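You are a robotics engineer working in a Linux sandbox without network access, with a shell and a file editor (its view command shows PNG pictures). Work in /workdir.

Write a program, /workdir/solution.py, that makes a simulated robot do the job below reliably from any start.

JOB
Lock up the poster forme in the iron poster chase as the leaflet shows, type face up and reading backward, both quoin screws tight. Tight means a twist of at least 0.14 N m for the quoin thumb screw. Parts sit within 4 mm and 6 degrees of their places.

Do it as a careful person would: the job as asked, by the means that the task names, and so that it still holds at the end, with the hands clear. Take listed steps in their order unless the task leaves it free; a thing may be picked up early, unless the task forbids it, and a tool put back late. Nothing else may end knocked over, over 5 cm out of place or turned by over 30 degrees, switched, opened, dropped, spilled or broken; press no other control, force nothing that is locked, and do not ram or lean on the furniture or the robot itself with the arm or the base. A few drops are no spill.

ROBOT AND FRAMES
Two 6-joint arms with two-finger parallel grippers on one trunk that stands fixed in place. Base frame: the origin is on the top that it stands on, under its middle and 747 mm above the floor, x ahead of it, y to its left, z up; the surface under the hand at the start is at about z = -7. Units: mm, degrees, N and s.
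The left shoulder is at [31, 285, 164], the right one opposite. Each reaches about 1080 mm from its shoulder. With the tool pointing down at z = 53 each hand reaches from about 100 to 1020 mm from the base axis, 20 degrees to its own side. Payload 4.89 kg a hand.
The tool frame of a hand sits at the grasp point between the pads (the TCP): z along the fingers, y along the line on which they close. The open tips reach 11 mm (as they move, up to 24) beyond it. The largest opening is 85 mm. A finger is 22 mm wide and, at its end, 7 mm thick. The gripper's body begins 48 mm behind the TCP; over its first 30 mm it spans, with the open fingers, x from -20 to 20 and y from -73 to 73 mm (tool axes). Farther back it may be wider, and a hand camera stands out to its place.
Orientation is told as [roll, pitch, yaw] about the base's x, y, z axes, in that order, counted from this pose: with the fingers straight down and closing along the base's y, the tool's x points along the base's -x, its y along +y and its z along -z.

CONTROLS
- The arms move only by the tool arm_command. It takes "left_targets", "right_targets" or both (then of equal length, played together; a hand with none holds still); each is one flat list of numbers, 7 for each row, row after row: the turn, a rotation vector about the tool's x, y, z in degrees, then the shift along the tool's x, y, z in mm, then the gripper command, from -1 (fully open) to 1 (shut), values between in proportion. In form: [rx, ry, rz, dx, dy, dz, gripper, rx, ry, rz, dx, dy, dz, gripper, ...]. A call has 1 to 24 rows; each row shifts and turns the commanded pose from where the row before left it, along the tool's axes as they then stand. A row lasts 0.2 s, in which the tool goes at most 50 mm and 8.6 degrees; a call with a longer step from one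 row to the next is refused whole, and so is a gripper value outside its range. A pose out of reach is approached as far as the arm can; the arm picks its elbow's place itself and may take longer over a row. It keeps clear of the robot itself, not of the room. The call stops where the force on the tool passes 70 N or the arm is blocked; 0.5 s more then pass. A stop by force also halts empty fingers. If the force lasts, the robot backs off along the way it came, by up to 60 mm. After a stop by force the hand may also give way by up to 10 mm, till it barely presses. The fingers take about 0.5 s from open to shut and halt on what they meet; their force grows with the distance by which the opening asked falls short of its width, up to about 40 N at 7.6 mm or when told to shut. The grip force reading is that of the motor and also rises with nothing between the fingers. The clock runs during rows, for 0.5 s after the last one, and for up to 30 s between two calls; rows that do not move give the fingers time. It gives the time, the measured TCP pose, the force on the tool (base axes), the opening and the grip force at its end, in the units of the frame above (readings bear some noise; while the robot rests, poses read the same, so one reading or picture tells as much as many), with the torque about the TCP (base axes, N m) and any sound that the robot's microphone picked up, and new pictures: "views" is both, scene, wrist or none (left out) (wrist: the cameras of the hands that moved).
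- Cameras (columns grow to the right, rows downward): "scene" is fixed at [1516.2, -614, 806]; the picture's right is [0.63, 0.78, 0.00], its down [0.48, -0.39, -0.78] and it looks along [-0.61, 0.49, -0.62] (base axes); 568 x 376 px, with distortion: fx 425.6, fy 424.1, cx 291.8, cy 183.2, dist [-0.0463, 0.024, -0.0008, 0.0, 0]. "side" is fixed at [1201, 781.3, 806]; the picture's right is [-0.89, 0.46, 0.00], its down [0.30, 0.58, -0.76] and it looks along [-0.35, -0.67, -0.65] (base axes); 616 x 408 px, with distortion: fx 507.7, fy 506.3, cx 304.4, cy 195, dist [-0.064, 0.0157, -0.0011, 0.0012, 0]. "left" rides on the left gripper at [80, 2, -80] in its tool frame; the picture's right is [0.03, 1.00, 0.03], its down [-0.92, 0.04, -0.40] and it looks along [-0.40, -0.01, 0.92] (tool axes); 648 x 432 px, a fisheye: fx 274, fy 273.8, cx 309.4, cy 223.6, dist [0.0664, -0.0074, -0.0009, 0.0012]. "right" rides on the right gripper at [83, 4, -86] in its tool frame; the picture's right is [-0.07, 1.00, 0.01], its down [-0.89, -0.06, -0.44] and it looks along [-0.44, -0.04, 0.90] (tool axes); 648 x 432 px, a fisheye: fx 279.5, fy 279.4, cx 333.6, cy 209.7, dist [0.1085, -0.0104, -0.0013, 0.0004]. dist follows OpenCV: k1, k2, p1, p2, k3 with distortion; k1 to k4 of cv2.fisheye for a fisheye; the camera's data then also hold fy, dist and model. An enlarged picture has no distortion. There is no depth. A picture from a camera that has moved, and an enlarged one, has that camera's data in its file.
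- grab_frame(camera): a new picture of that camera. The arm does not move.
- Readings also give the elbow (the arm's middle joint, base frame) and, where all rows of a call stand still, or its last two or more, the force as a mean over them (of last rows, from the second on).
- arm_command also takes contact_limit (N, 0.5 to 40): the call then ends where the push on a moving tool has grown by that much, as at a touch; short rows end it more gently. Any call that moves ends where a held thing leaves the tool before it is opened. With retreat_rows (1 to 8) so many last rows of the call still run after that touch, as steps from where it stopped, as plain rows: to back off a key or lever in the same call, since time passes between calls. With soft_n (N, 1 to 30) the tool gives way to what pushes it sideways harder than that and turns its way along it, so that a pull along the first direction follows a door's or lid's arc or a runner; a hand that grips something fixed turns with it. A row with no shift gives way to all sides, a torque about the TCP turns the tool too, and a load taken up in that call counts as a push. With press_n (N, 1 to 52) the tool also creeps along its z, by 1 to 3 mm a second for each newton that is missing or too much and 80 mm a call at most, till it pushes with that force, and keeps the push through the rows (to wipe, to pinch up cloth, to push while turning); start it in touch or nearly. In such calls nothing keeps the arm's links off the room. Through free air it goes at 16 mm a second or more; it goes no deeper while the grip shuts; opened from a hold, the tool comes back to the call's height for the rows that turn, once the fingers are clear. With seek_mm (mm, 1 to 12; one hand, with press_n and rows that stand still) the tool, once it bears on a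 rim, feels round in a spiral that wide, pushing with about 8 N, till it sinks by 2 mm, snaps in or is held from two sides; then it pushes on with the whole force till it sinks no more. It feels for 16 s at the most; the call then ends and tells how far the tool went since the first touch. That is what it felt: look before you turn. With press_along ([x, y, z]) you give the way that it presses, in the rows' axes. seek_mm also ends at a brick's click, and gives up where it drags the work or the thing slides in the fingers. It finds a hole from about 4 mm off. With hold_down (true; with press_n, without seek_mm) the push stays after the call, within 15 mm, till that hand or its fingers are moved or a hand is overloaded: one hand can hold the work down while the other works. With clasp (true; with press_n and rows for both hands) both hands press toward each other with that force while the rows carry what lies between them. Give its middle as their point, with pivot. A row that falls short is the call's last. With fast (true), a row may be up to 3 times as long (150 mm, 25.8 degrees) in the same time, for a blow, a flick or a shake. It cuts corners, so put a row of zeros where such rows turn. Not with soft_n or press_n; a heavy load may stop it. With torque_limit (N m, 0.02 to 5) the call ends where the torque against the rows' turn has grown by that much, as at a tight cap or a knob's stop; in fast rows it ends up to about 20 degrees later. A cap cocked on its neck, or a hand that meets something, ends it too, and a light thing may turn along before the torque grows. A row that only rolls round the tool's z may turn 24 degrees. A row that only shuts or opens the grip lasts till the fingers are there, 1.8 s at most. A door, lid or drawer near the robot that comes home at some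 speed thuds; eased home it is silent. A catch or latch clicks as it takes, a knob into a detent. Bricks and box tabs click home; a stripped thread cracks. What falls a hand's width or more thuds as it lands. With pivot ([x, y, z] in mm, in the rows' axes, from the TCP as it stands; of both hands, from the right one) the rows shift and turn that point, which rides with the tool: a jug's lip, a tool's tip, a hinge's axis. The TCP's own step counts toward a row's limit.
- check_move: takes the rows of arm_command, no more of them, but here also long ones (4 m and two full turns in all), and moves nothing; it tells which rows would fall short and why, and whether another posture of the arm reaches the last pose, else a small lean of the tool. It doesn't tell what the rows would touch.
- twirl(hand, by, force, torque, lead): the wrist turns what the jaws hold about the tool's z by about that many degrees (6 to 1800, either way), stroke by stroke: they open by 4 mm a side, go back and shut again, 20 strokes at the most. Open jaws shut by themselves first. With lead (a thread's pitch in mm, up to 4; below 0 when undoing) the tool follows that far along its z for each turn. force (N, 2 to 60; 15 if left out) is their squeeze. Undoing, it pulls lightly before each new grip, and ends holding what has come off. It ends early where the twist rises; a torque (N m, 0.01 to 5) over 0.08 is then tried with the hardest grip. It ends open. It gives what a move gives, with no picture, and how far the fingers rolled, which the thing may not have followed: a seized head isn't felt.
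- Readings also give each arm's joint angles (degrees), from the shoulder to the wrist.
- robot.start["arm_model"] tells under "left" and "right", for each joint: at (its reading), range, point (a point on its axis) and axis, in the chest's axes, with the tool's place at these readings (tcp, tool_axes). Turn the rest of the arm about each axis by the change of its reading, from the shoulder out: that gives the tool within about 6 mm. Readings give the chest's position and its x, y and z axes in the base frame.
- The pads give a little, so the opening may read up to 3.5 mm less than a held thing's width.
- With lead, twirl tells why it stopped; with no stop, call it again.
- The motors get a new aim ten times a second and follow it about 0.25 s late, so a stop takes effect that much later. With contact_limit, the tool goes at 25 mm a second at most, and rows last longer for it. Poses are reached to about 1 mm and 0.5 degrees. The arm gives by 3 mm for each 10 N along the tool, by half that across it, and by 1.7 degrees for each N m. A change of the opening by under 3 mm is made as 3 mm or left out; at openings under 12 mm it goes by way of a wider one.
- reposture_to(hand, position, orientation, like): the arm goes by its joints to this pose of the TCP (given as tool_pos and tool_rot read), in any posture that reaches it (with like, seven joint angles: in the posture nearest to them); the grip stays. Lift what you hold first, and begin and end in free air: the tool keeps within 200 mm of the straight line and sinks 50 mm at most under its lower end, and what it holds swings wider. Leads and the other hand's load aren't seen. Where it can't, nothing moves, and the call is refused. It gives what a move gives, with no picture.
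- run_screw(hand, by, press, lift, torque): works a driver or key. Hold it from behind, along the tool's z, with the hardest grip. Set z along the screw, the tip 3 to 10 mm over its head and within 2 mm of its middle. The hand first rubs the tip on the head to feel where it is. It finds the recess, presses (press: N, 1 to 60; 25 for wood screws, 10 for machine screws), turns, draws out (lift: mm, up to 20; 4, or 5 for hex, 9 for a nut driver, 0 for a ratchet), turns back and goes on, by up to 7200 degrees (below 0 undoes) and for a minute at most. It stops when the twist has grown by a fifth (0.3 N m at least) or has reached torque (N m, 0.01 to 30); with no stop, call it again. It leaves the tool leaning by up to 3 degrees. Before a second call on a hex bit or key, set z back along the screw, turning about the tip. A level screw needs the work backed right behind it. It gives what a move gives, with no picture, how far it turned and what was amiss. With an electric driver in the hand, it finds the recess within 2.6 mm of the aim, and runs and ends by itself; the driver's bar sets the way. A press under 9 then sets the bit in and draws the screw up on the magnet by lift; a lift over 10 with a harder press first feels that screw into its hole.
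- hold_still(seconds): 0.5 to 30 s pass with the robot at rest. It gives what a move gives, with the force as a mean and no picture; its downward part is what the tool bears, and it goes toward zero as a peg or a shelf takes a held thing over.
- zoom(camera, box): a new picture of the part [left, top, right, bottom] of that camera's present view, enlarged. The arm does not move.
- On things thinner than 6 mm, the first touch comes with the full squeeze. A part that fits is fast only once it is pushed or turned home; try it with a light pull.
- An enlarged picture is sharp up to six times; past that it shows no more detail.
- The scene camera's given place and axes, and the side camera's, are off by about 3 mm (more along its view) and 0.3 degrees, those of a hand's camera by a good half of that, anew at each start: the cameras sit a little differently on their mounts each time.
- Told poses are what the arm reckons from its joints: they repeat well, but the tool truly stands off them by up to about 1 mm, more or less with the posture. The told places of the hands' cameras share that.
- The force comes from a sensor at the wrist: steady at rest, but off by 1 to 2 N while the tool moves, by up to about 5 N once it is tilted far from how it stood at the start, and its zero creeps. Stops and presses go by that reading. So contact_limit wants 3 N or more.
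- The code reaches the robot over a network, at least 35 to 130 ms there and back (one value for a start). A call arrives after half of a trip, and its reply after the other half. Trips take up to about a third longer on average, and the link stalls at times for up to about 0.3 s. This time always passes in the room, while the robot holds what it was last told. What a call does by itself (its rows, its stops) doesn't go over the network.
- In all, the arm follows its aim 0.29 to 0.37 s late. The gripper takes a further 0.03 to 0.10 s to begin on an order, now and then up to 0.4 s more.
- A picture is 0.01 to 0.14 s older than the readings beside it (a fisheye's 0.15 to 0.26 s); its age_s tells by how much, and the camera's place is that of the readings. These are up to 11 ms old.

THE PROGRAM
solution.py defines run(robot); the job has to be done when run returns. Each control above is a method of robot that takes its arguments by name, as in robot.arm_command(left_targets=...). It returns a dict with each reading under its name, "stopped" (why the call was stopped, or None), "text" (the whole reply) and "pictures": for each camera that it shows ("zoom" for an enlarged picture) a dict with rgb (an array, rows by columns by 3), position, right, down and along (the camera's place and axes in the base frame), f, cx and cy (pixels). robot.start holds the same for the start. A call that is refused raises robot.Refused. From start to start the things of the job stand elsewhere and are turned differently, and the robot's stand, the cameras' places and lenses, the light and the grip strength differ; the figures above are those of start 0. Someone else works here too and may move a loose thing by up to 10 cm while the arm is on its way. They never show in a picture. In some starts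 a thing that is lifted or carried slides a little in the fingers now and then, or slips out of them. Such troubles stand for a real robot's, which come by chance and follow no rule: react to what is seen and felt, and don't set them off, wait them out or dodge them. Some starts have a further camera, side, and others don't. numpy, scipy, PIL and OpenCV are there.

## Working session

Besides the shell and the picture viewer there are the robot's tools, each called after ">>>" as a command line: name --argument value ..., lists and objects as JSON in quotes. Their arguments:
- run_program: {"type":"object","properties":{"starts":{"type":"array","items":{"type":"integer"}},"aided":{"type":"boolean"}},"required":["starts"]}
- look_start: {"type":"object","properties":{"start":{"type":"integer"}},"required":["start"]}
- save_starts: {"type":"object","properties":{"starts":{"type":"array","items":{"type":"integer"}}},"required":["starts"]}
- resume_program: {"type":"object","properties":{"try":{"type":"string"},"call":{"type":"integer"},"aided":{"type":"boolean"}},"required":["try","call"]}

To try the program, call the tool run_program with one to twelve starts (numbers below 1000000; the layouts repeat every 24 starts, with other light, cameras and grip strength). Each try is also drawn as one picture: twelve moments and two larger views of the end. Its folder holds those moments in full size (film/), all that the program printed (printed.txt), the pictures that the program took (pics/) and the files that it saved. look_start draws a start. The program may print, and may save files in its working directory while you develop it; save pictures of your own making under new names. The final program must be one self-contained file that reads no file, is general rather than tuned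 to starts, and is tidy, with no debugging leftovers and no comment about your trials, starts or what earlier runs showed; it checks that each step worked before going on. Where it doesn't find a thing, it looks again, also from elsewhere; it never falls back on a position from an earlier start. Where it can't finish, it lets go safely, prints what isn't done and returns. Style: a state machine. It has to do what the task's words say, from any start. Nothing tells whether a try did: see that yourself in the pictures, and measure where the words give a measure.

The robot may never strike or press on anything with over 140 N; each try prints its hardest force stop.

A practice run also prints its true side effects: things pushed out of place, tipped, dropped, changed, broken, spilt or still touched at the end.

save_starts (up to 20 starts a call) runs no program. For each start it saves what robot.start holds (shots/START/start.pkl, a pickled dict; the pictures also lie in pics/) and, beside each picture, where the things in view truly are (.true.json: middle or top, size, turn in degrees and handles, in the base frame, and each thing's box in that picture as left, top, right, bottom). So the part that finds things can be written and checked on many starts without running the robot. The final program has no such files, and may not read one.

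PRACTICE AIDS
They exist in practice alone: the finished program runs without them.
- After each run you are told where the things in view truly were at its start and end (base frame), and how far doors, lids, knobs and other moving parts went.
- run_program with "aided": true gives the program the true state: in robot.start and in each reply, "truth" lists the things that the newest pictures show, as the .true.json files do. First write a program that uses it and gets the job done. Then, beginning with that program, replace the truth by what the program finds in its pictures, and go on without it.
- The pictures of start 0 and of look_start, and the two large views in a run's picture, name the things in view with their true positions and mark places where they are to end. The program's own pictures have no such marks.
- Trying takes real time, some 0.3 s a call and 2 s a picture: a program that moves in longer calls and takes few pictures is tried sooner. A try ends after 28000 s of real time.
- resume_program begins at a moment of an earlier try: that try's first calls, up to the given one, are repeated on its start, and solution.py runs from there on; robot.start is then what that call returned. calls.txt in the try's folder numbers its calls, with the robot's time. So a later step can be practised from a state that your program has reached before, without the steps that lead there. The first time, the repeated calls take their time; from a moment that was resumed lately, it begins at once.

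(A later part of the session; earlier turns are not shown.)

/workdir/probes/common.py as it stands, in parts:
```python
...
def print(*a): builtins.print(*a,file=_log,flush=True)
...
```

```bash
cd /workdir && cat runs/046_start279/printed.txt | tail -5; cat src/20_models.py src/30_views.py src/32_search.py; cat off.py
```

```text
Not done: the chase was not found {0: 21}
# ----------------------------------------------------------------------------
# Shapes of the things, at their nominal size; z = 0 is where they stand
# ----------------------------------------------------------------------------
class Shape:
    """Solid boxes, and points along the edges that show in a picture.

    The last edges may have `sides`: directions from which alone they show.
    """

    def __init__(self, solids, edges, sides=()):
        self.solids, self.edges = solids, np.array(edges, float)
        self.sides = np.vstack([np.zeros((len(edges) - len(sides), 3)), np.reshape(sides, (-1, 3))])
        weights = np.minimum(norm(self.edges[:, 1] - self.edges[:, 0]), 50)
        ends = np.cumsum(weights)
        along = (np.arange(300) + 0.5) * ends[-1] / 300
        which = np.searchsorted(ends, along)
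        spans = self.edges[which, 1] - self.edges[which, 0]
        self.tangents, self.facings = unit(spans), self.sides[which]
        self.points = self.edges[which, 1] - spans * ((ends[which] - along) / weights[which])[:, None]
        self.hull = Box.between(self.edges.min((0, 1)), self.edges.max((0, 1)))
        self.size = 2 * self.hull.half

    def scaled(self, scale):
        solids = [Box(shift((scale - 1) * box.pose[:3, 3]) @ box.pose, scale * box.half) for box in self.solids]
        return Shape(solids, scale * self.edges, self.sides)

    def at(self, pose):
        return Shape([box.at(pose) for box in self.solids], carry(pose, self.edges), self.sides @ pose[:3, :3].T)

    def upper_half(self):
        return Shape(self.solids, self.edges[self.edges[..., 2].min(1) > self.hull.pose[2, 3] - 1])


def loop(corners):
    return list(zip(corners, np.roll(corners, -1, 0)))


def rectangle(length, width, z, y=0.0):
    return loop(np.array([[-1, -1, 0], [1, -1, 0], [1, 1, 0], [-1, 1, 0]]) * [length / 2, width / 2, 0] + [0, y, z])


def circle(radius, z):
    return loop([radius * toward(angle) + z * Z for angle in range(0, 360, 10)])


def drum(radius, bottom, top):
    return [Box.standing(1.88 * radius, 0.6 * radius, bottom, top).at(turn(Z * yaw)) for yaw in range(0, 180, 36)]


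def boxy(*boxes, solids=(), edges=()):
    return Shape([*boxes, *solids], [*(edge for box in boxes for edge in box.edges()), *edges])


BODY, SHOULDER, TYPE_HIGH = 50.0, 20.0, 23.3
WIDTHS = dict(T=29.1, N=33.2, I=16.8, R=31.0, P=30.0, E=33.5, L=32.0, A=39.0, S=35.6)
GLYPHS = dict(
    T=[[-12.5, 23, -12.5, 14.2, -5.7, 14.2, -5.7, -23, 5.7, -23, 5.7, 14.2, 12.5, 14.2, 12.5, 23]],
    N=[[-14.6, 23, -14.6, -23, -3.1, -23, 2.9, -0.2, 2.9, -23, 14.6, -23, 14.6, 23, 2.4, 23, -3.1, 1.2, -3.1, 23]],
    I=[[-6.4, 23, -6.4, -23, 6.4, -23, 6.4, 23]],
    R=[[13.5, 23, -6.1, 23, -10.1, 21.6, -12.5, 18.5, -13.5, 13.5, -13.4, 6.3, -11.7, 2.8, -8.6, 1.1, -11.6, -0.5,
        -12.8, -3.7, -12.8, -23, -1.9, -23, -1.9, -3.2, -0.2, -2, 2.3, -2, 2.3, -23, 13.5, -23],
       [2.3, 14.6, -1.5, 14.6, -2.7, 13.3, -2.6, 7.7, -1.3, 6.2, 2.3, 6]],
    P=[[13, 23, -2.4, 23, -7.1, 22.1, -10.7, 19.2, -12.9, 13.9, -13, 5.3, -11, -1.5, -6.3, -4.6, 2.5, -5, 2.5, -23,
        13, -23], [2.5, 14.7, -1, 14.4, -2.4, 12, -2.4, 6.4, -1.1, 3.9, 2.5, 3.4]],
    E=[[14.8, 23, -13.9, 23, -13.9, 14.2, 0.2, 14.2, 0.2, 5.2, -13.3, 5.2, -13.3, -3.5, 0.2, -3.5, 0.2, -14.1,
        -14.8, -14.1, -14.8, -23, 14.8, -23]],
    L=[[14, 23, 0.1, 23, 0.1, -15.2, -14, -15.2, -14, -23, 14, -23]],
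    A=[[11.1, 23, -11.3, 23, -17.5, -23, -5.1, -23, -4.1, -15.6, 3.8, -15.6, 4.7, -23, 17.5, -23],
       [0, 17.6, 2.9, -8.2, -3.1, -8.2]],
    S=[[0.4, 23.2, -8.2, 21.9, -12.7, 18.9, -14.9, 14.4, -15.4, 9.7, -2.3, 9.7, -2.3, 14, 0.4, 15.1, 3.7, 13.4,
        2.5, 9.9, -8.6, 2.3, -13.2, -1.3, -15.8, -6.4, -15.6, -13.7, -12.8, -19.3, -7.6, -22.3, -0.1, -23.1,
        8, -21.9, 12.6, -19.4, 15.4, -14.6, 15.8, -5.7, 3.1, -5.7, 2.9, -13.4, 0.2, -15, -3.1, -13.6, -2.8, -8.4,
        -0.5, -5.3, 9.6, 1.7, 13.5, 4.9, 15.7, 9.9, 15.4, 15.2, 12.5, 19.8, 7.6, 22.3]])
LOW, BOSS_RADIUS, BOSS_TOP = 16.0, 7.5, 24.0
HEAD_RADIUS, STEM, SCREW_TOP, FREE_DEPTH, PITCH = 12.4, 13.5, 27.0, 6.9, 1.0
INSIDE, WALL, PLATE, PLATE_THICKNESS = np.array([179.6, 169.3]), 18.0, np.array([249.2, 234.8]), 12.0
CARD_WIDTH, CARD_DEPTH, CARD_SLANT, CARD_LEAN = 420.0, 194.0, 303.5, 30.2


def letter(name):
    """A letter's body, with the outline of its relief: the foot of its near walls and the top of its far ones."""
    body, edges, sides = Box.standing(WIDTHS[name], BODY, 0, SHOULDER), [], []
    for index, flat_list in enumerate(GLYPHS[name]):
        outline = np.reshape(flat_list, (-1, 2)).astype(np.float32)
        sense = np.sign(cv2.contourArea(outline, oriented=True)) * (-1 if index else 1)
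        for z, side in ((SHOULDER, sense), (TYPE_HIGH, -sense)):
            for one, other in loop(np.insert(outline, 2, z, 1)):
                edges.append((one, other))
                sides.append(side * np.cross(other - one, Z))
    return Shape([body], [*body.edges(), *edges], sides)


def chase():
    """The chase with its clamps, from the middle of its bed: x to the leaflet's right, y to the head."""
    (a, b), outside = INSIDE / 2, INSIDE + 2 * WALL
    walls = [Box.between([side * a, -b - WALL, 0], [side * (a + WALL), b + WALL, LOW]) for side in (-1, 1)]
    walls += [Box.between([-a, side * b, 0], [a, side * (b + WALL), LOW]) for side in (-1, 1)]
    walls += [Box.between([side * (a + WALL), y - 11, 0], [side * (a + WALL + 16), y + 11, 14])
              for side in (-1, 1) for y in (-60, 60)]
    edges = [*rectangle(*(INSIDE + 0.1), 1.3), *rectangle(*(INSIDE + 0.7), LOW), *rectangle(*(outside - 0.5), LOW),
             *rectangle(*PLATE, 0)]
    return Shape([*walls, Box.standing(*PLATE, -PLATE_THICKNESS, 0)], edges)


def card():
    """A standing card, from the middle of its lower edge; it leans toward x."""
    face = Box.standing(0.5, CARD_WIDTH, 0, CARD_SLANT).at(shift(3.5 * Z) @ turn(Y * CARD_LEAN))
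    foot = Box.standing(CARD_DEPTH, CARD_WIDTH, 0, 3.5).at(shift(X * CARD_DEPTH / 2))
    struts = [Box.between([-40, y - 4, 0], [0, y + 4, 200]).at(shift(X * CARD_DEPTH) @ turn(Y * -24))
              for y in (-126, 126)]
    edges = loop(face.points(1e3)[[0, 1, 3, 2]]) + loop(foot.points(1e3)[[3, 7, 5, 1]])[:3]
    return Shape([face, foot, *struts], edges)


SHAPES = {
    **{name: letter(name) for name in GLYPHS},
    "beech stick": boxy(Box.standing(141.2, 17, 0, LOW)),
    "side stick": boxy(Box.standing(167.3, 16, 0, LOW)),
    "rule": boxy(Box.standing(141.2, 12, 0, SHOULDER), edges=rectangle(141.2, 4, TYPE_HIGH)[1::2]),
    "quoin": boxy(Box.standing(140, 20, 0, LOW), solids=drum(BOSS_RADIUS, LOW, BOSS_TOP),
                  edges=circle(BOSS_RADIUS, BOSS_TOP) + circle(3.35, BOSS_TOP)),
    "screw": Shape([*drum(HEAD_RADIUS, STEM, SCREW_TOP), Box.standing(4, 4, 0, STEM)],
                   circle(HEAD_RADIUS, SCREW_TOP) + circle(HEAD_RADIUS, STEM) + circle(3, 0)
                   + [([x, 0, STEM], [x, 0, SCREW_TOP]) for x in (-HEAD_RADIUS, HEAD_RADIUS)]
                   + [([x, 0, 0], [x, 0, STEM]) for x in (-3, 3)]),
    "block": boxy(Box.standing(91.5, 35.2, 0, 19.5)),
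}
CHASE, CARD = chase(), card()

# The turns that lay a thing on each face on which it can rest, upright first
FACES = {
    **{name: [0 * X, 90 * Y, -90 * Y, 90 * X, -90 * X, 180 * Y] for name in GLYPHS},
    "beech stick": [0 * X], "side stick": [0 * X], "rule": [0 * X, 90 * X], "quoin": [0 * X, 90 * X],
    "screw": [0 * X, 55 * X, 90 * X, 180 * X], "block": [0 * X, 90 * X],
}
ANY_WAY_UP = ("screw", "block")  # the others lie upright unless they have fallen
# The least and the most redness and yellowness of each material
TINTS = {
    "black ink": [(-0.2, -0.2), (0.24, 0.2)], "red ink": [(0.27, -0.25), (2, 0.42)], "wood": [(-0.1, 0.12), (0.55, 1)],
    "beech stick": [(-0.08, 0.03), (0.3, 0.32)], "side stick": [(0.38, -0.2), (2, 0.33)],
    "rule": [(-0.1, 0.22), (0.6, 2)], "quoin": [(-0.4, -0.4), (0.1, 0.07)],
    "screw": [(-0.05, 0.14), (0.62, 2)], "block": [(-0.08, 0.05), (0.35, 0.5)],
}


# ----------------------------------------------------------------------------
# Pictures, and fitting the edges of a shape to them
# ----------------------------------------------------------------------------
class View:
    """A picture with its camera; `screens` are boxes that stand in the way."""

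    def __init__(self, picture, screens=()):
        self.picture = picture
        self.rgb = picture["rgb"].astype(np.float32)
        self.size = np.array(self.rgb.shape[1::-1])
        self.told = np.eye(4)
        self.told[:3] = np.column_stack([picture[key] for key in ("right", "down", "along", "position")])
        self.pose = self.told
        self.arm, self.tool = None, None
        self.screens = list(screens)

    @property
    def eye(self):
        return self.pose[:3, 3]

    def project(self, points):
        lens = self.picture
        x, y, z = np.moveaxis((points - self.eye) @ self.pose[:3, :3], -1, 0)
        if lens.get("model") == "fisheye":
            radius = np.hypot(x, y) + 1e-9
            angle = np.arctan2(radius, z)
            stretch = angle * np.polyval([*lens["dist"][3::-1], 1], angle ** 2) / radius
            x, y = x * stretch, y * stretch
        else:
            x, y = x / np.maximum(z, 1e-3), y / np.maximum(z, 1e-3)
            if "dist" in lens:
                k1, k2, p1, p2 = lens["dist"][:4]
                square = np.minimum(x * x + y * y, 2)
                stretch = 1 + k1 * square + k2 * square ** 2
                x, y = (x * stretch + 2 * p1 * x * y + p2 * (square + 2 * x * x),
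                        y * stretch + 2 * p2 * x * y + p1 * (square + 2 * y * y))
        return np.stack([lens["cx"] + lens["f"] * x, lens["cy"] + lens.get("fy", lens["f"]) * y], -1)

    def frames(self, points, border=3):
        pixels = self.project(points)
        return ((pixels > border) & (pixels < self.size - 1 - border)).all(-1)

    def sees(self, points, screens=()):
        seen = self.frames(points)
        for box in (*self.screens, *screens):
            seen &= ~box.hides(self.eye, points)
        return seen

    def colours(self, pixels):
        grid = np.clip(pixels, -1e4, 1e4).astype(np.float32).reshape(len(pixels), -1, 2)
        found = cv2.remap(self.rgb, grid, None, cv2.INTER_LINEAR, borderMode=cv2.BORDER_REPLICATE)
        return found.reshape(*pixels.shape[:-1], 3)


def edge_profiles(view, pixels, normals, reach):
    """How much of a sharp edge there is at each half pixel along each normal, from 0 to 1."""
    steps = np.arange(-2 * reach - 2, 2 * reach + 3) / 2
    lines = pixels[:, None] + normals[:, None] * steps[:, None]
    along = normals[:, None, ::-1] * [1, -1]
    colour = np.log(sum(view.colours(lines + k * along) for k in (-1, 0, 1)) / 3 + 40)
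    change = colour[:, 4:] - colour[:, :-4]
    strength = norm(change - 0.8 * cv2.blur(change, (21, 1)))
    peak = cv2.dilate(strength, np.ones((1, 5), np.uint8)) + 1e-6
    return (strength / peak) ** 2 * peak ** 2 / (peak ** 2 + 0.08 ** 2) * (strength < 1.3 * norm(change))


def align(views, trace, tangents, spans, spreads=(), coarse=1.0):
    """Find the numbers for which the points `trace(numbers)` lie on the edges of the views.

    The first numbers are searched within their `spans`; further ones are only
    refined, from `coarse` pixels off, and held back by their `spreads`.
    Returns the numbers and each point's support.
    """
    scales = np.array([*spans, *spreads], float)
    numbers = np.zeros(len(scales))

    def pixels_at(values):
        return [view.project(points) for view, points in zip(views, trace(values))]

    pixels = pixels_at(numbers)
    normals = [unit(view.project(points + 0.1 * along) - here)[:, ::-1] * [1, -1]
               for view, points, along, here in zip(views, trace(numbers), tangents, pixels)]
    slopes = np.column_stack([
        ((np.vstack(pixels_at(step)) - np.vstack(pixels)) * np.vstack(normals)).sum(1) / step.sum()
        for step in np.diag(scales / 100)])
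    travel = np.abs(slopes[:, :len(spans)]) * spans
    reach = int(min(travel.sum(1).max(), 90) + 6 + 2 * coarse)
    profiles = np.vstack([edge_profiles(view, here, normal, reach)
                          for view, here, normal in zip(views, pixels, normals) if len(here)])
    offsets = np.arange(-2 * reach, 2 * reach + 1) / 2

    def read(table, moved):
        columns = np.clip(np.rint(2 * (moved + reach)), 0, 4 * reach).astype(np.int32)
        return table.ravel()[columns + np.arange(len(table), dtype=np.int32) * table.shape[1]]

    if len(spans):
        counts = np.clip(np.ceil(travel.max(0) / 1.5), 1, 10).astype(int)
        coarse = max(coarse, 0.5 * (travel.max(0) / counts).max())
        trials = lattice(*[np.linspace(-s, s, 2 * n + 1) for s, n in zip(spans, counts)])
        trials = trials.reshape(-1, len(spans)).astype(np.float32)
        widened = cv2.dilate(profiles, np.ones((1, 2 * int(1.5 * coarse) + 1), np.uint8))
        widened = cv2.GaussianBlur(widened, (0, 1), coarse)
        some = slice(None, None, max(1, len(profiles) // 150))
        moved = trials @ slopes[some, :len(spans)].T.astype(np.float32)
        numbers[:len(spans)] = trials[read(widened[some], moved).sum(1).argmax()]
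    for blur in np.geomspace(coarse, 0.7, 14):
        pull = profiles * np.exp(-0.5 * ((offsets - (slopes @ numbers)[:, None]) / blur) ** 2)
        mass = pull.sum(1) + 1e-9
        weighted = slopes.T * (mass / (mass + 1))
        numbers = np.linalg.solve(weighted @ slopes + np.diag(1 / scales ** 2), weighted @ (pull @ offsets / mass))
    return numbers, read(cv2.dilate(profiles, np.ones((1, 3), np.uint8)), slopes @ numbers)


def fit(views, shape, pose, spans, screens=(), **spreads):
    """Move the shape onto its edges in the views.

    `spans` tells how far to search for each of x, y, z, rx, ry, rz (the
    shape's own axes) and scale; those named as `spreads` only follow along.
    Returns the pose, the scale and the share of the edges in sight that the
    pictures bear out, which is 0 if too few are in sight.
    """
    solids = [box.at(pose) for box in shape.solids]
    points, facings = carry(pose, shape.points), shape.facings @ pose[:3, :3].T
    seen = [view.sees(points, [*solids, *screens]) & ((facings * (view.eye - points)).sum(1) >= 0) for view in views]
    if np.sum(seen) < 30:
        return pose, 1.0, 0.0

    def placed(numbers):
        named = dict(zip([*spans, *spreads], numbers))
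        x, y, z, rx, ry, rz, scale = (named.get(key, 0.0) for key in ("x", "y", "z", "rx", "ry", "rz", "scale"))
        return pose @ shift([x, y, z]) @ turn([rx, ry, rz]), 1 + scale

    def trace(numbers):
        moved, scale = placed(numbers)
        return [carry(moved, scale * shape.points[mask]) for mask in seen]

    tangents = [shape.tangents[mask] @ pose[:3, :3].T for mask in seen]
    numbers, support = align(views, trace, tangents, list(spans.values()), spreads.values())
    return *placed(numbers), support.sum() / (len(support) + 10)


class Chart:
    """The edges that some views show in a patch of the room, as seen from above."""
    BINS = 12

    def __init__(self, views, low, high, step):
        self.views, self.low, self.step = views, np.array(low[:2], float), step
        self.cells = ((np.array(high[:2]) - self.low) // step).astype(int)
        self.levels = {}

    def points(self, z, split=1):
        grid = lattice(*[np.arange(split * count) / split for count in self.cells])
        return np.insert(self.low + self.step * grid, 2, z, -1)

    def blank(self, table, corners):
        cells = np.int32(np.rint((corners[:, :2] - self.low) / self.step))
        cv2.fillConvexPoly(table, cv2.convexHull(cells[:, ::-1]), 0)

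    def outside(self, boxes):
        free = np.ones(self.cells, np.uint8)
        for box in boxes:
            self.blank(free, box.points(1e4))
        return free

    def edges(self, z):
        """For each direction, how clear an edge there is in each cell at this height, from 0 to 100."""
        if z not in self.levels:
            fine = self.points(z, 2)
            total, weight = np.full((self.BINS, *self.cells), 0.002, np.float32), np.full(self.cells, 0.01)
            for view in self.views:
                seen = view.sees(fine[::2, ::2])
                if seen.any():
                    j, i, columns, rows = cv2.boundingRect(seen.astype(np.uint8))
                    image = view.colours(view.project(fine[2 * i:2 * (i + rows), 2 * j:2 * (j + columns)]))
                    total[:, i:i + rows, j:j + columns] += self.respond(image) * seen[i:i + rows, j:j + columns]
                    weight += seen
            self.levels[z] = (100 * total / weight).astype(np.int16)
        return self.levels[z]

    def respond(self, image):
        image = cv2.GaussianBlur(np.log(image + 40), (0, 0), 0.7)
        dx, dy = np.gradient(image, axis=(0, 1))
        xx, xy, yy = (np.einsum("ijk,ijk->ij", a, b) for a, b in ((dx, dx), (dx, dy), (dy, dy)))
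        sharp = cv2.morphologyEx(np.sqrt(xx + yy), cv2.MORPH_TOPHAT, np.ones((7, 7), np.uint8))
        peak = cv2.dilate(sharp, np.ones((3, 3), np.uint8))
        clear = sharp * peak / (peak ** 2 + 0.03 ** 2)
        maps = []
        for cos, sin, _ in (toward(yaw).tolist() for yaw in np.arange(self.BINS) * 180 / self.BINS):
            share = (sin * sin * xx - 2 * sin * cos * xy + cos * cos * yy) / (xx + yy + 1e-9)
            near = cv2.dilate(clear * cv2.pow(share, 8), np.ones((3, 3), np.uint8))[::2, ::2]
            maps.append(near - 0.7 * cv2.blur(near, (15, 15)))
        return np.array(maps)

    def search(self, shape, z, count, period=360, allowed=True):
        """The likeliest poses of a shape that stands at this height."""
        level = np.flatnonzero(np.abs(shape.tangents[:, 2]) < 0.75)[::3]
        points, directions = shape.points[level], heading(shape.tangents[level])
        rim = int(norm(points[:, :2]).max() / self.step) + 2
        heights = z + 4 * np.rint(points[:, 2] / 4)
        tables = {height: np.pad(self.edges(height), ((0, 0), (rim, rim), (rim, rim))) for height in set(heights)}
        best, yaws = np.zeros(self.cells, np.int16), np.zeros(self.cells, np.float32)
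        for yaw in np.linspace(0, period, int(period * rim / 100) + 1, endpoint=False):
            cells = np.rint(carry(turn(Z * yaw), points)[:, :2] / self.step).astype(int) + rim
            bins = np.rint((directions + yaw) * self.BINS / 180).astype(int) % self.BINS
            score = np.zeros(self.cells, np.int16)
            for (i, j), height, which in zip(cells, heights, bins):
                score += tables[height][which, i:i + self.cells[0], j:j + self.cells[1]]
            yaws[score > best] = yaw
            best = np.maximum(best, score)
        best *= allowed
        poses = []
        while len(poses) < count and best.any():
            i, j = np.unravel_index(best.argmax(), best.shape)
            poses.append(flat(*(self.low + self.step * np.array([i, j])), z, yaws[i, j]))
            self.blank(best, carry(poses[-1], np.clip(shape.hull.points(1e4), [-70, -15, 0], [70, 15, 0])))
            cv2.circle(best, (int(j), int(i)), 4, 0, -1)
        return poses


from dev import *
import build,time,sys,os; exec(build.source())
SC=dict(zip(range(24),[1.035,1.046,1.026,0.985,1.053,0.961,0.968,0.946,0.961,0.922,1.063,0.972,1.026,0.998,0.993,0.979,0.956,1.058,0.937,0.979,0.972,0.922,0.946,1.015]))
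def unpack(d):
    v=View({**d['picture'],'rgb':cv2.imdecode(d['picture']['rgb'],1)},[Box(*b) for b in d['screens']]); v.tool=d['tool']
    if 'pose' in d: v.pose=d['pose']
    return v
GS=[0,1,2,4,5,7,9,10,12,16,17,20,21]
def gathered(s): return {k:[unpack(d) for d in L] for k,L in pickle.load(open(glob.glob(f'/workdir/runs/01[45]_start{s}/views.pkl')[0],'rb')).items()}
def f(x,n=2): return ' '.join(f'{v:.{n}f}' for v in np.ravel(x))
def corrected(s):
    G=gathered(s); T,k,H=pickle.load(open('/workdir/ch.pkl','rb'))[s]; d=start(s)
    M={h:inverse(G[h][0].tool)@G[h][0].told for h in H}
    for L in G.values():
        for v in L:
            if v.tool is not None:
                h=min(M,key=lambda h:np.abs(M[h]-inverse(v.tool)@v.told).sum()); v.arm=h
                v.pose=shift(-H[h][1])@v.tool@H[h][0]@inverse(v.tool)@v.told
    return G,T,k,T[2,3]-12*k
def kind_of(n): return n[-1].upper() if 'letter' in n else {'beech furniture stick':'beech stick','brass rule':'rule','red side stick':'side stick','steel quoin':'quoin','quoin thumb screw':'screw'}[n]
def tpose(t,top): return flat(*t['centre'][:2],top,t['yaw'])
def cards_of(s): return [Box(*b) for c in pickle.load(open('/workdir/cards.pkl','rb'))[s] for b in c if c[1][0][1,3]>-400 and c[1][0][0,3]<900]
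class Fake:
    class Refused(Exception): pass
    def __init__(s,d): s.start=d
def world(s,d=None):
    d=d or pickle.load(open('/workdir/worlds.pkl','rb'))[s]; job=Job(Fake(start(LAY[s%24]))); b=job.bench
    b.chase,b.scale=d['chase'],d['scale']; b.cards=[Shape([Box(*x) for x in s],e) for s,e in d['cards']]
    b.cards=b.cards[:2]; b.lay_out()
    for p,(k,q) in zip(b.parts,d['parts']): p.pose=q
    b.extent=d.get('extent',b.extent); b.note_extent()
    for p,h,q,s in zip(b.parts,d.get('home',[]),d.get('places',[]),d.get('seen',[])): p.home,p.place,p.last_seen=h,q,s
    return job
def dumps(run,want=lambda d:True):
    o=open(glob.glob(f'/workdir/runs/{run}*/dump.pkl')[0],'rb'); L=[]
    while True:
        try: d=pickle.load(o)
        except EOFError: return
        if want(d): yield (d[0],d[1],unpack(d[2]),*d[3:])
def snap(run,n=None):
    S=pickle.load(open(glob.glob(f'/workdir/runs/{run}*/S.pkl')[0],'rb')); return S[max(k for k in S if k<=(n or 1e9))]
def reachmap(job,arm,pts,tilts=(0,15,30,45,-25)):
    sp=job.rig.space(arm); sp.low=[]; ok=np.zeros(len(pts),bool); az=heading(pts-arm.linkage.shoulder)
    F=np.array([flat(*p,a) for p,a in zip(pts,az)])
    for t in tilts: ok|=sp.arm_room(arm.linkage.postures(F@bite(30,2.5,-t)),50)>6
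    return ok
def plot(job,mark=(),extra=(),S=2.6,reach=True):
    b=job.bench; px=lambda P:np.int32((np.array(P)[...,[1,0]]-[-780,250 if b.chase[0,3]>600 else -100])/S); im=np.full((int(950/S),int(1560/S),3),255,'u1')
    pts=lattice(np.arange(-100,1200,15.),np.arange(-780,780,15.),[b.top]).reshape(-1,3)
    for k,a in enumerate(job.rig.arms*reach):
        for p in px(pts[reachmap(job,a,pts)]): im[max(p[1]-3,0):max(p[1]+3,0),max(p[0]-3,0):p[0]+3,2*k]=215
    def box(x,c): cv2.polylines(im,[cv2.convexHull(px(x.points(1e4)))],True,c,1,cv2.LINE_AA)
    for x in b.fixtures()+b.tall(): box(x,(120,120,120))
    for p in b.lying():
        c=(0,0,255) if p in mark else (0,0,0); box(p.hull,c); cv2.putText(im,p.kind[:2] if len(p.kind)>1 else p.kind,tuple(px(p.middle)+[-4,4]),0,.35,c,1)
    for x,c in extra: box(x,c)
    return im
```

```bash
cd /workdir && python - <<'E'
from PIL import Image
import glob
W=Image.new('RGB',(1944,1296))
for i,r in enumerate(['045_start264','045_start272','045_start255']):
    d='runs/'+r+'/pics/'
    fs=[sorted(glob.glob(d+'*_right.png'))[1],sorted(glob.glob(d+'*_left.png'))[1],d+'000_scene.png']
    print(fs)
    for j,f in enumerate(fs): W.paste(Image.open(f).resize((648,432)),(648*j,432*i))
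W.save('v/a.png')
E
```

```text
['runs/045_start264/pics/006_right.png', 'runs/045_start264/pics/008_left.png', 'runs/045_start264/pics/000_scene.png']
['runs/045_start272/pics/006_right.png', 'runs/045_start272/pics/008_left.png', 'runs/045_start272/pics/000_scene.png']
['runs/045_start255/pics/006_right.png', 'runs/045_start255/pics/008_left.png', 'runs/045_start255/pics/000_scene.png']
```

View /workdir/v/a.png

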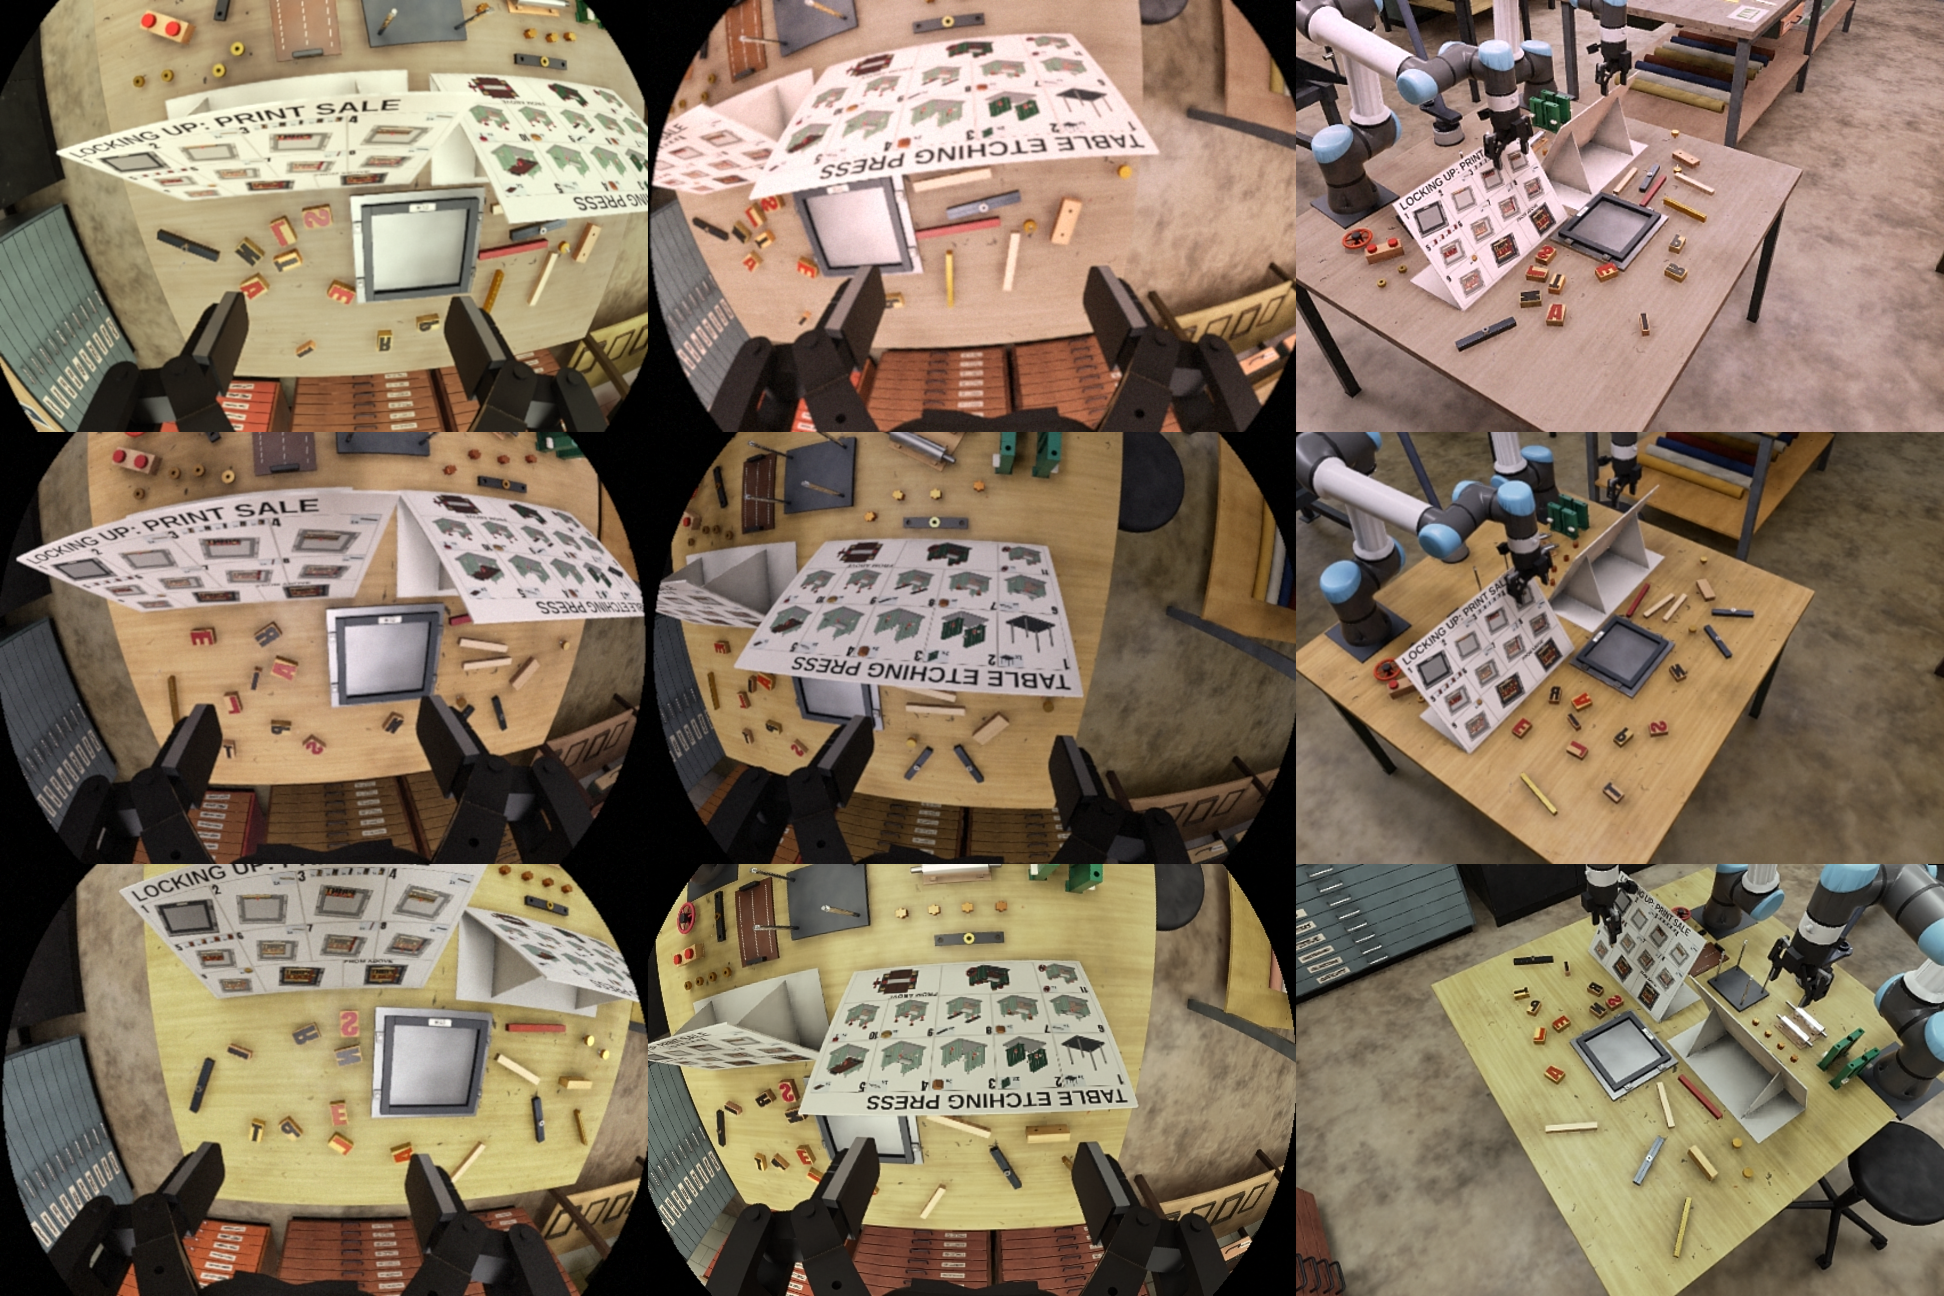

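```bash
cd /workdir && sed -n 1,105p src/60_grasps.py; sed -n 176,330p src/60_grasps.py; sed -n 100,165p src/70_skills.py
```

```text
# ----------------------------------------------------------------------------
# Choosing grasps, and where to put a part down to take it anew
# ----------------------------------------------------------------------------
HOVER, PAD_DEPTH, SHALLOW = 40.0, 9.0, 6.5
FINGER_GAPS = (16, 17.5, 19, 21)
STANDOFF = 60.0  # from where a hand comes in to take a part over
MARGIN, LEAST_MARGIN = 6.0, 2.5  # the room that an arm keeps round it: as a rule, and where there is no other way
DETOUR = 300.0  # the cost of putting a part down and taking it anew


@dataclass(eq=False)
class Grasp:
    """The tool's pose in a part's frame when the jaws are shut on it."""
    pose: np.ndarray
    width: float
    cost: float
    lean: tuple = (0, 0, 0)

    @property
    def squared(self):
        """The grasp once the jaws have turned the part square to them."""
        pads = shift(Z * (tip_reach(self.width) - PAD_DEPTH))
        return Grasp(self.pose @ pads @ turn(self.lean) @ inverse(pads), self.width, self.cost)

    def suits(self, rest):
        """Whether the gripper stays clear of the ground when the part rests so."""
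        tool = rest @ self.squared.pose
        balls = placed_balls(tool[None], hand_balls(self.width))[0]
        return (balls[:, 2] - balls[:, 3]).min() > 10 and carry(tool, tip_corners(self.width))[:, 2].min() > 1.5


def bite(width, tip, tilt=0.0, flip=0.0):
    """The tool over the origin, closing along y, with its lowest corner at the height `tip`."""
    angle = np.radians(abs(tilt))
    height = tip + PAD_DEPTH * np.cos(angle) + FINGER_WIDTH / 2 * np.sin(angle)
    return shift(Z * height) @ turn(Y * tilt) @ turn(Z * flip) @ DOWN @ shift(Z * (PAD_DEPTH - tip_reach(width)))


def head_grasps(part, yaws, tilts):
    """Grasps across a screw's head; the tilts count from its axis."""
    width, middle = part.shape.size[0], part.shape.solids[0].pose[:3, 3]
    jaws = DOWN @ shift(Z * (3.5 - tip_reach(width)))
    return [Grasp(flat(*middle, yaw) @ turn(Y * tilt) @ turn(Z * flip) @ jaws, width, abs(tilt))
            for yaw, tilt, flip in itertools.product(yaws, tilts, (0, 180))]


def tip_corners(opening):
    return np.vstack([box.points(1e3) for box in fingers(opening)[::2]])


def screw_grasps(part, rest):
    """The grasps across a screw's head that come from above, raised where the tips would touch the bench."""
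    grasps = []
    for grasp in head_grasps(part, range(0, 180, 15), range(-180, 180, 10)):
        tool = rest @ grasp.pose
        if abs(tool[2, 1]) < 0.3 and tool[2, 2] < -0.45:
            rise = max(2.5 - carry(tool, tip_corners(grasp.width + 8))[:, 2].min(), 0)
            cost = 100 * (1 + tool[2, 2] + abs(tool[2, 1])) + 4 * rise
            grasps.append(Grasp(inverse(rest) @ shift(Z * rise) @ tool, grasp.width, cost))
    return grasps


def carrying_grasps(part, rest):
    """The ways to take a part squarely when it lies on one of its faces."""
    if part.kind == "screw":
        return screw_grasps(part, rest)
    box, grasps = part.boxes(np.eye(4))[0], []
    size, middle = np.abs(rest[:3, :3] @ (2 * box.half)), carry(rest, box.pose[:3, 3])
    tips = [2.5, 6.0]
    for yaw in (0, 90):
        length, width = size[1::-1] if yaw == 90 else size[:2]
        endwise = abs(toward(yaw + 90) @ rest[:3, 2]) > 0.5
        if width > 60:
            continue
        offsets = np.array([0, -1, 1]) * min(length / 3.5, 8)
        if length > 60:
            offsets = np.linspace(-1, 1, 7) * (length / 2 - 10)
        for offset, tilt, flip, tip in itertools.product(offsets, range(-55, 56, 11), (0, 180), tips):
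            if not (endwise and part.kind == "quoin" and abs(offset) < 25):
                pose = inverse(rest) @ flat(*middle[:2], 0, yaw) @ shift(X * offset) @ bite(width, tip, tilt, flip)
                grasps.append(Grasp(pose, width, abs(tilt) / 2 + abs(offset) + 8 * (tip - tips[0])))
    return grasps


def leaning_grasps(part, rest):
    """Grasps whose jaws come down a little askew, for a narrow part that no hand can take squarely."""
    grasps = []
    for grasp, angle in itertools.product(carrying_grasps(part, rest)[::2], (-12, -6, 6, 12)):
        if grasp.width < 22 and part.kind != "screw":
            tool, pads = rest @ grasp.pose, shift(Z * (tip_reach(grasp.width) - PAD_DEPTH))
            lean = angle * np.cross(tool[:3, 1], Z) @ tool[:3, :3]
            rise = np.radians(abs(angle)) * (grasp.width / 2 + 11)
            pose = inverse(rest) @ shift(Z * rise) @ tool @ pads @ turn(-lean) @ inverse(pads)
            grasps.append(Grasp(pose, grasp.width, grasp.cost + 4 * abs(angle), lean))
    return grasps


def passing_holds(part, rest, arms):
    """A sample of the ways to take a part on one face that let it stand upright, or a quarter turn nearer to that."""
    better = [other for other in part.rests() if other[2, 2] > 0.9 + min(rest[2, 2], 0)]
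    grasps = [grasp for grasp in carrying_grasps(part, rest) if grasp.suits(rest) and any(map(grasp.suits, better))]
    return thinned(sorted(((grasp.cost, arm, grasp, None) for grasp in grasps for arm in arms), key=first), 30)


@dataclass
    def costs(self, arm, part, poses, grasps, spare=6.0, margin=6.0, without=()):
        """For each pose of the part and each grasp, how awkward it is; infinite where it can't be."""
        space, table = self.rig.space(arm, [part, *without]), np.full((len(poses), len(grasps)), np.inf)
        for width in {grasp.width for grasp in grasps}:
            which = [index for index, grasp in enumerate(grasps) if grasp.width == width]
            tools = (np.array(poses)[:, None] @ np.array([grasps[index].pose for index in which])).reshape(-1, 4, 4)
            postures, costs = arm.linkage.postures(tools), np.full(len(tools), np.inf)
            room = space.arm_room(postures, width + 16)
            free = room > margin
            room[free] = np.minimum(room[free], space.arm_room(postures[free] + [0, 0, HOVER, 0, 0, 0], width + 35))
            free = room > margin
            if free.any():
                space.floor -= 10
                tips = space.tip_room(tools[free], [*fingers(width), *fingers(width + spare)])
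                space.floor += 10
                lowest = tools[free, 2] @ np.insert(tip_corners(width), 3, 1, 1).T
                tips[lowest.min(1) < space.floor + 1.5] = 0
                strain = 2 * np.maximum(18 - room[free], 0) + 3 * np.maximum(5 - tips, 0)
                costs[free] = np.where(tips > 0.2, strain + awkwardness(postures[free]), np.inf)
            failures = sum(norm(((tools - tool) * [60, 60, 60, 1]).reshape(-1, 16)) < 25 for tool in self.failed)
            table[:, which] = np.where(failures < 2, costs + 60 * failures, np.inf).reshape(len(poses), -1)
        return table + [grasp.cost for grasp in grasps]

    def holds(self, part, poses, grasps, spare=6.0, margin=None):
        """Each way to hold the part at one of the poses, as cost, arm, grasp and pose, the best first."""
        found = []
        for arm in self.rig.arms:
            table = self.costs(arm, part, poses, grasps, spare, margin or self.margin)
            found += [(column.min(), arm, grasp, poses[column.argmin()])
                      for grasp, column in zip(grasps, table.T) if column.min() < np.inf]
        return sorted(found, key=first)

    def first_holds(self, part):
        """The ways to take a part where it lies."""
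        return (self.holds(part, [part.pose], carrying_grasps(part, part.rest))
                or self.holds(part, [part.pose], leaning_grasps(part, part.rest)))

    def best_holds(self, part, poses, holds, margin):
        """For each pose, the least cost among the holds, and which hold has it."""
        table = np.full((len(poses), len(holds)), np.inf)
        for arm in self.rig.arms:
            which = [index for index, hold in enumerate(holds) if hold[1] is arm]
            if which and len(poses):
                grasps = [holds[index][2].squared for index in which]
                table[:, which] = self.costs(arm, part, poses, grasps, 14, margin)
        table += [hold[0] for hold in holds]
        return table.min(1), table.argmin(1)

    def stages(self, part, rest, shun):
        """Free poses on the bench or in the chase for a part on one face, in batches, those on its way first."""
        bench = self.bench
        spots = carry(bench.chase, lattice(np.arange(-520, 521, 26), np.arange(-260, 201, 26), [0]).reshape(-1, 3))
        spots[:, 2] = bench.ground(spots)
        yaws = heading(bench.chase[:, 0]) + np.arange(0, 360, 15)
        poses = flats(*spots.T, yaws[:, None]).reshape(-1, 4, 4) @ rest
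        levels, hull = poses[:, 2, 3] - rest[2, 3], part.shape.hull
        cores = placed_balls(poses, np.insert(Box(hull.pose, hull.half * 0.6).points(25), 3, 0, 1))[..., :3]
        free = (bench.supports(cores) & (np.abs(bench.ground(cores) - levels[:, None]) < 1)).all(1)
        for level in set(np.rint(levels[free])):
            on_it = free & (np.rint(levels) == level)
            low = [box for box in bench.low([part]) if box.points(1e4)[:, 2].max() > level + 1.5]
            space = Space(None, [TRUNK, *BASES, *bench.tall(), *shun, *self.blocked[-3:]], low, level - 30, None)
            free[on_it] = space.tip_room(poses[on_it], [hull], 14) > 9
        poses = poses[free]
        detour = norm(poses[:, :3, 3] - part.middle) + 1.3 * norm(poses[:, :3, 3] - part.place[:3, 3])
        detour += 60 * np.random.default_rng().random(len(poses)) + 8 * levels[free]
        return np.array_split(poses[np.argsort(detour)], len(poses) // 200 + 1)

    def stage(self, part, rest, starts, onward=(), cost=0.0, shun=()):
        """The move that takes a part by one of the first holds to a stage where one of the onward ones suits."""
        starts = thinned([start for start in starts if start[2].suits(rest)], 30)
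        for margin, batch in itertools.product((10, self.margin), self.stages(part, rest, shun) if starts else ()):
            there, which = self.best_holds(part, batch, starts, margin)
            batch, there, which = (values[there < np.inf] for values in (batch, there, which))
            total = there + (self.best_holds(part, batch, onward, margin)[0] if onward else 0)
            if (total < np.inf).any():
                _, arm, grasp, _ = starts[which[total.argmin()]]
                return Move(arm, part, grasp, batch[total.argmin()], cost + total.min())
        return None

    def move_toward(self, part, ends, setting=None):
        """The first move on a part's way into one of the holds; None if no hand can take it."""
        grasps = list(dict.fromkeys(end[2] for end in ends if abs((part.pose @ end[2].pose)[2, 1]) < 0.05))
        starts = {start[1:3]: start[0] for start in self.holds(part, [part.pose], grasps)}
        direct = [Move(arm, part, grasp, goal, cost + starts[arm, grasp], setting)
                  for cost, arm, grasp, goal in ends if (arm, grasp) in starts]
        if direct:
            return min(direct, key=lambda move: move.cost)
        starts = self.first_holds(part)
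        if not starts:
            return None
        upright, *others = part.rests()
        arms = {end[1] for end in ends}
        plans = [(upright, thinned(ends, 12))]
        if setting or arms.isdisjoint(start[1] for start in starts):
            plans += [(upright, passing_holds(part, upright, arms))]
        if setting:
            plans += [(upright, []), *((rest, passing_holds(part, rest, self.rig.arms)) for rest in others)]
        moves = (self.stage(part, rest, starts, onward, DETOUR * count)
                 for count, (rest, onward) in enumerate(plans, 1) if onward or rest is upright)
        move = next(filter(None, moves), None)
        if move is None or (move.cost > 3 * DETOUR and self.margin < MARGIN):
            return self.hand_over(part, starts, ends, setting) or move
        return move

    def meeting(self, part, grasps):
        """A low pose in the air at which both arms can hold a part, each by its grasp; None if there is none."""
        (right, left), bench = self.rig.arms, self.bench
        hands = [placed_balls(grasp.pose[None], hand_balls(grasp.width + 20)) for grasp in grasps.values()]
        across = (grasps[left].pose - grasps[right].pose)[:3, 3]
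        if norm(across) < 50 or gaps(hands[0], hands[1][0]) < 30:
            return None
        up = -unit(grasps[left].pose[:3, 2] + grasps[right].pose[:3, 2])
        ahead, frame = unit(np.cross(across, up)), np.eye(4)
        frame[:3, :3] = [ahead, np.cross(up, ahead), up]
        spots = lattice(range(400, 1001, 50), (-140, -70, 0, 70, 140), bench.top + np.arange(110, 400, 45))
        turns = lattice((0, -20, 20), (0, -20, -40), (0, -35, 35)).reshape(-1, 3)
        spots, ways = spots.reshape(-1, 3), np.array([turn(vector) @ frame for vector in turns])
        poses = (flats(*spots.T, 0)[:, None] @ ways).reshape(-1, 4, 4)
        costs = np.add.outer(spots[:, 2] + 200 * ~bench.supports(spots) + 50 * bench.in_chase(spots), norm(turns))
        poses = poses[np.argsort(costs.ravel())]
        for (arm, grasp), back in itertools.product(grasps.items(), (0, STANDOFF)):
            space, tools = self.rig.space(arm, [part]), poses @ grasp.pose @ shift(Z * -back)
            free = space.arm_room(arm.linkage.postures(tools), grasp.width + 20) > 20
            poses = poses[free & (space.tip_room(poses, [part.shape.hull.grown(20)], 30) > 25)]
        for pose in poses:
            balls = [arm.balls(arm.linkage.postures(pose @ grasp.pose)[0]) for arm, grasp in grasps.items()]
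            if gaps(balls[0][None], balls[1]) > 25:
                return pose
        return None

    def hand_over(self, part, starts, ends, setting):
        """The move that passes a long part to the other hand, for one of the holds or else to lay it down upright."""
        if part.kind not in RAKES:
            return None
        onward = [Move(arm, part, grasp, goal, cost, setting) for cost, arm, grasp, goal in thinned(ends, 12)]
        if part.rest[2, 2] < 0.9:
            onward += [Move(arm, part, grasp, None, cost + DETOUR)
                       for cost, arm, grasp, _ in passing_holds(part, part.rests()[0], self.rig.arms)]
        pairs = itertools.product(thinned(starts, 30), onward)
        for (cost, arm, grasp, _), move in sorted(pairs, key=lambda pair: pair[0][0] + pair[1].cost):
            pose = None if arm is move.arm else self.meeting(part, {arm: grasp.squared, move.arm: move.grasp})
            if pose is not None:
                return Move(arm, part, grasp, pose, cost + move.cost + 2 * DETOUR, onward=move)
        return None

    def lay_down(self, arm):
        """A move that frees a hand of what it holds, level or else one end first; None if there is none."""
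        part = arm.held
        held = [(0.0, arm, Grasp(inverse(arm.hold), arm.gripped, 0.0), None)]
        ways = [rest @ turn(pitch * arm.hold[1, :3]) for pitch in (0, 8, -8, 18, -18, 35, -35) for rest in part.rests()]
        ways = [shift(Z * -carry(way, part.shape.edges)[..., 2].min()) @ way for way in ways]
        moves = (self.stage(part, shift(Z * height) @ way, held, shun=shun)
                 for way in ways for height in (0, 4, 8) for shun in ([self.bench.plate], []))
        return next(filter(None, moves), None)

    def put_aside(self, move):
        self.carry_over(move.arm, move.goal, exactly=False)
        height = self.lower(move.arm, move.goal, 9)
        if height > 13:
            self.planner.blocked.append(move.part.shape.hull.grown(15).at(move.goal))
            raise Setback(f"something is in the way of the {move.part.name}")
        self.let_go(move.arm, 12)
        if height > 6:
            self.look_at(move.arm, move.part)

    def hand_over(self, move):
        giver, part, taker, grasp = move.arm, move.part, move.onward.arm, move.onward.grasp
        self.carry_over(giver, move.goal, 0, exactly=False)
        pose = giver.pose @ giver.hold
        taker.asked = grasp.width + 20
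        self.rig.drive(taker, taker.linkage.postures(pose @ grasp.pose @ shift(Z * -STANDOFF))[0])
        if taker.feel_to(pose @ grasp.pose, 4, 4):
            taker.straight(taker.pose @ shift(Z * -STANDOFF))
            raise Setback(f"the {taker.name} hand did not get round the {part.name}")
        self.shut(taker, part, grasp, pose)
        giver.held = None
        giver.grip(giver.opening + 20)
        giver.straight(giver.pose @ shift(Z * -STANDOFF))
        self.study_hold(taker)

    def put_in(self, move):
        arm, part, setting = move.arm, move.part, move.setting
        for nudge in setting.nudges:
            goal = shift(part.place[:3, :2] @ nudge) @ move.goal
            self.carry_over(arm, goal, HOVER - setting.drop)
            if not (arm.feel_to(goal @ inverse(arm.hold)) if setting.drop else self.lower(arm, goal) > 5):
                break
            arm.slide(Z * 20)
        else:
            raise Setback(f"the {part.name} does not go down into the chase")
        if setting.slid:
            arm.slide(Z * 1.0)
            arm.feel(part.place[:3, 0] * -(1.5 + nudge[0]), 3, 1.0)
            print('  slid',f(carry(inverse(part.place),(arm.pose@arm.hold)[:3,3])),'F',f(arm.force))#D
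        self.let_go(arm)
        self.look_at(arm, part, 3)

    def seat(self, move):
        """Stand a screw in its boss, where it sinks as far as the thread."""
        arm, part = move.arm, move.part
        self.carry_over(arm, move.goal, 14)
        if self.lower(arm, move.goal, 10) > -5:
            arm.play([arm.pose] * 3, press_n=4, seek_mm=3, press_along=(-arm.pose[2, :3]).tolist())
        sunk = carry(inverse(part.place), (arm.pose @ arm.hold)[:3, 3])
        print('  sunk',f(sunk))#D
        if not -11 < sunk[2] < -4.5 or norm(sunk[:2]) > 6:
            raise Setback("the screw did not enter its hole")
        self.let_go(arm, 12)
        part.pose = part.place @ shift(Z * -self.bench.scale * FREE_DEPTH)
        self.look_at(arm, part, 3)

    def tighten(self, part, quoin):
        """Slide a quoin home by its screw, run the screw down, and try it with more than the twist asked for."""
        pitch, lowest = self.bench.scale * PITCH, part.place[2, 3] - self.bench.scale * STEM
        arm, grasp = self.planner.turning_hold(part, flat(*quoin.place[:2, 3], lowest, heading(part.pose[:, 0])))
        self.rig.go(arm, shift(Z * HOVER) @ part.pose @ grasp.pose, grasp.width + 25)
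        self.look_at(arm, part, 3)
        arm.asked = grasp.width + 10
        arm.settle(shift(Z * 16) @ part.pose @ grasp.pose)
        if arm.feel_to(part.pose @ grasp.pose):
```

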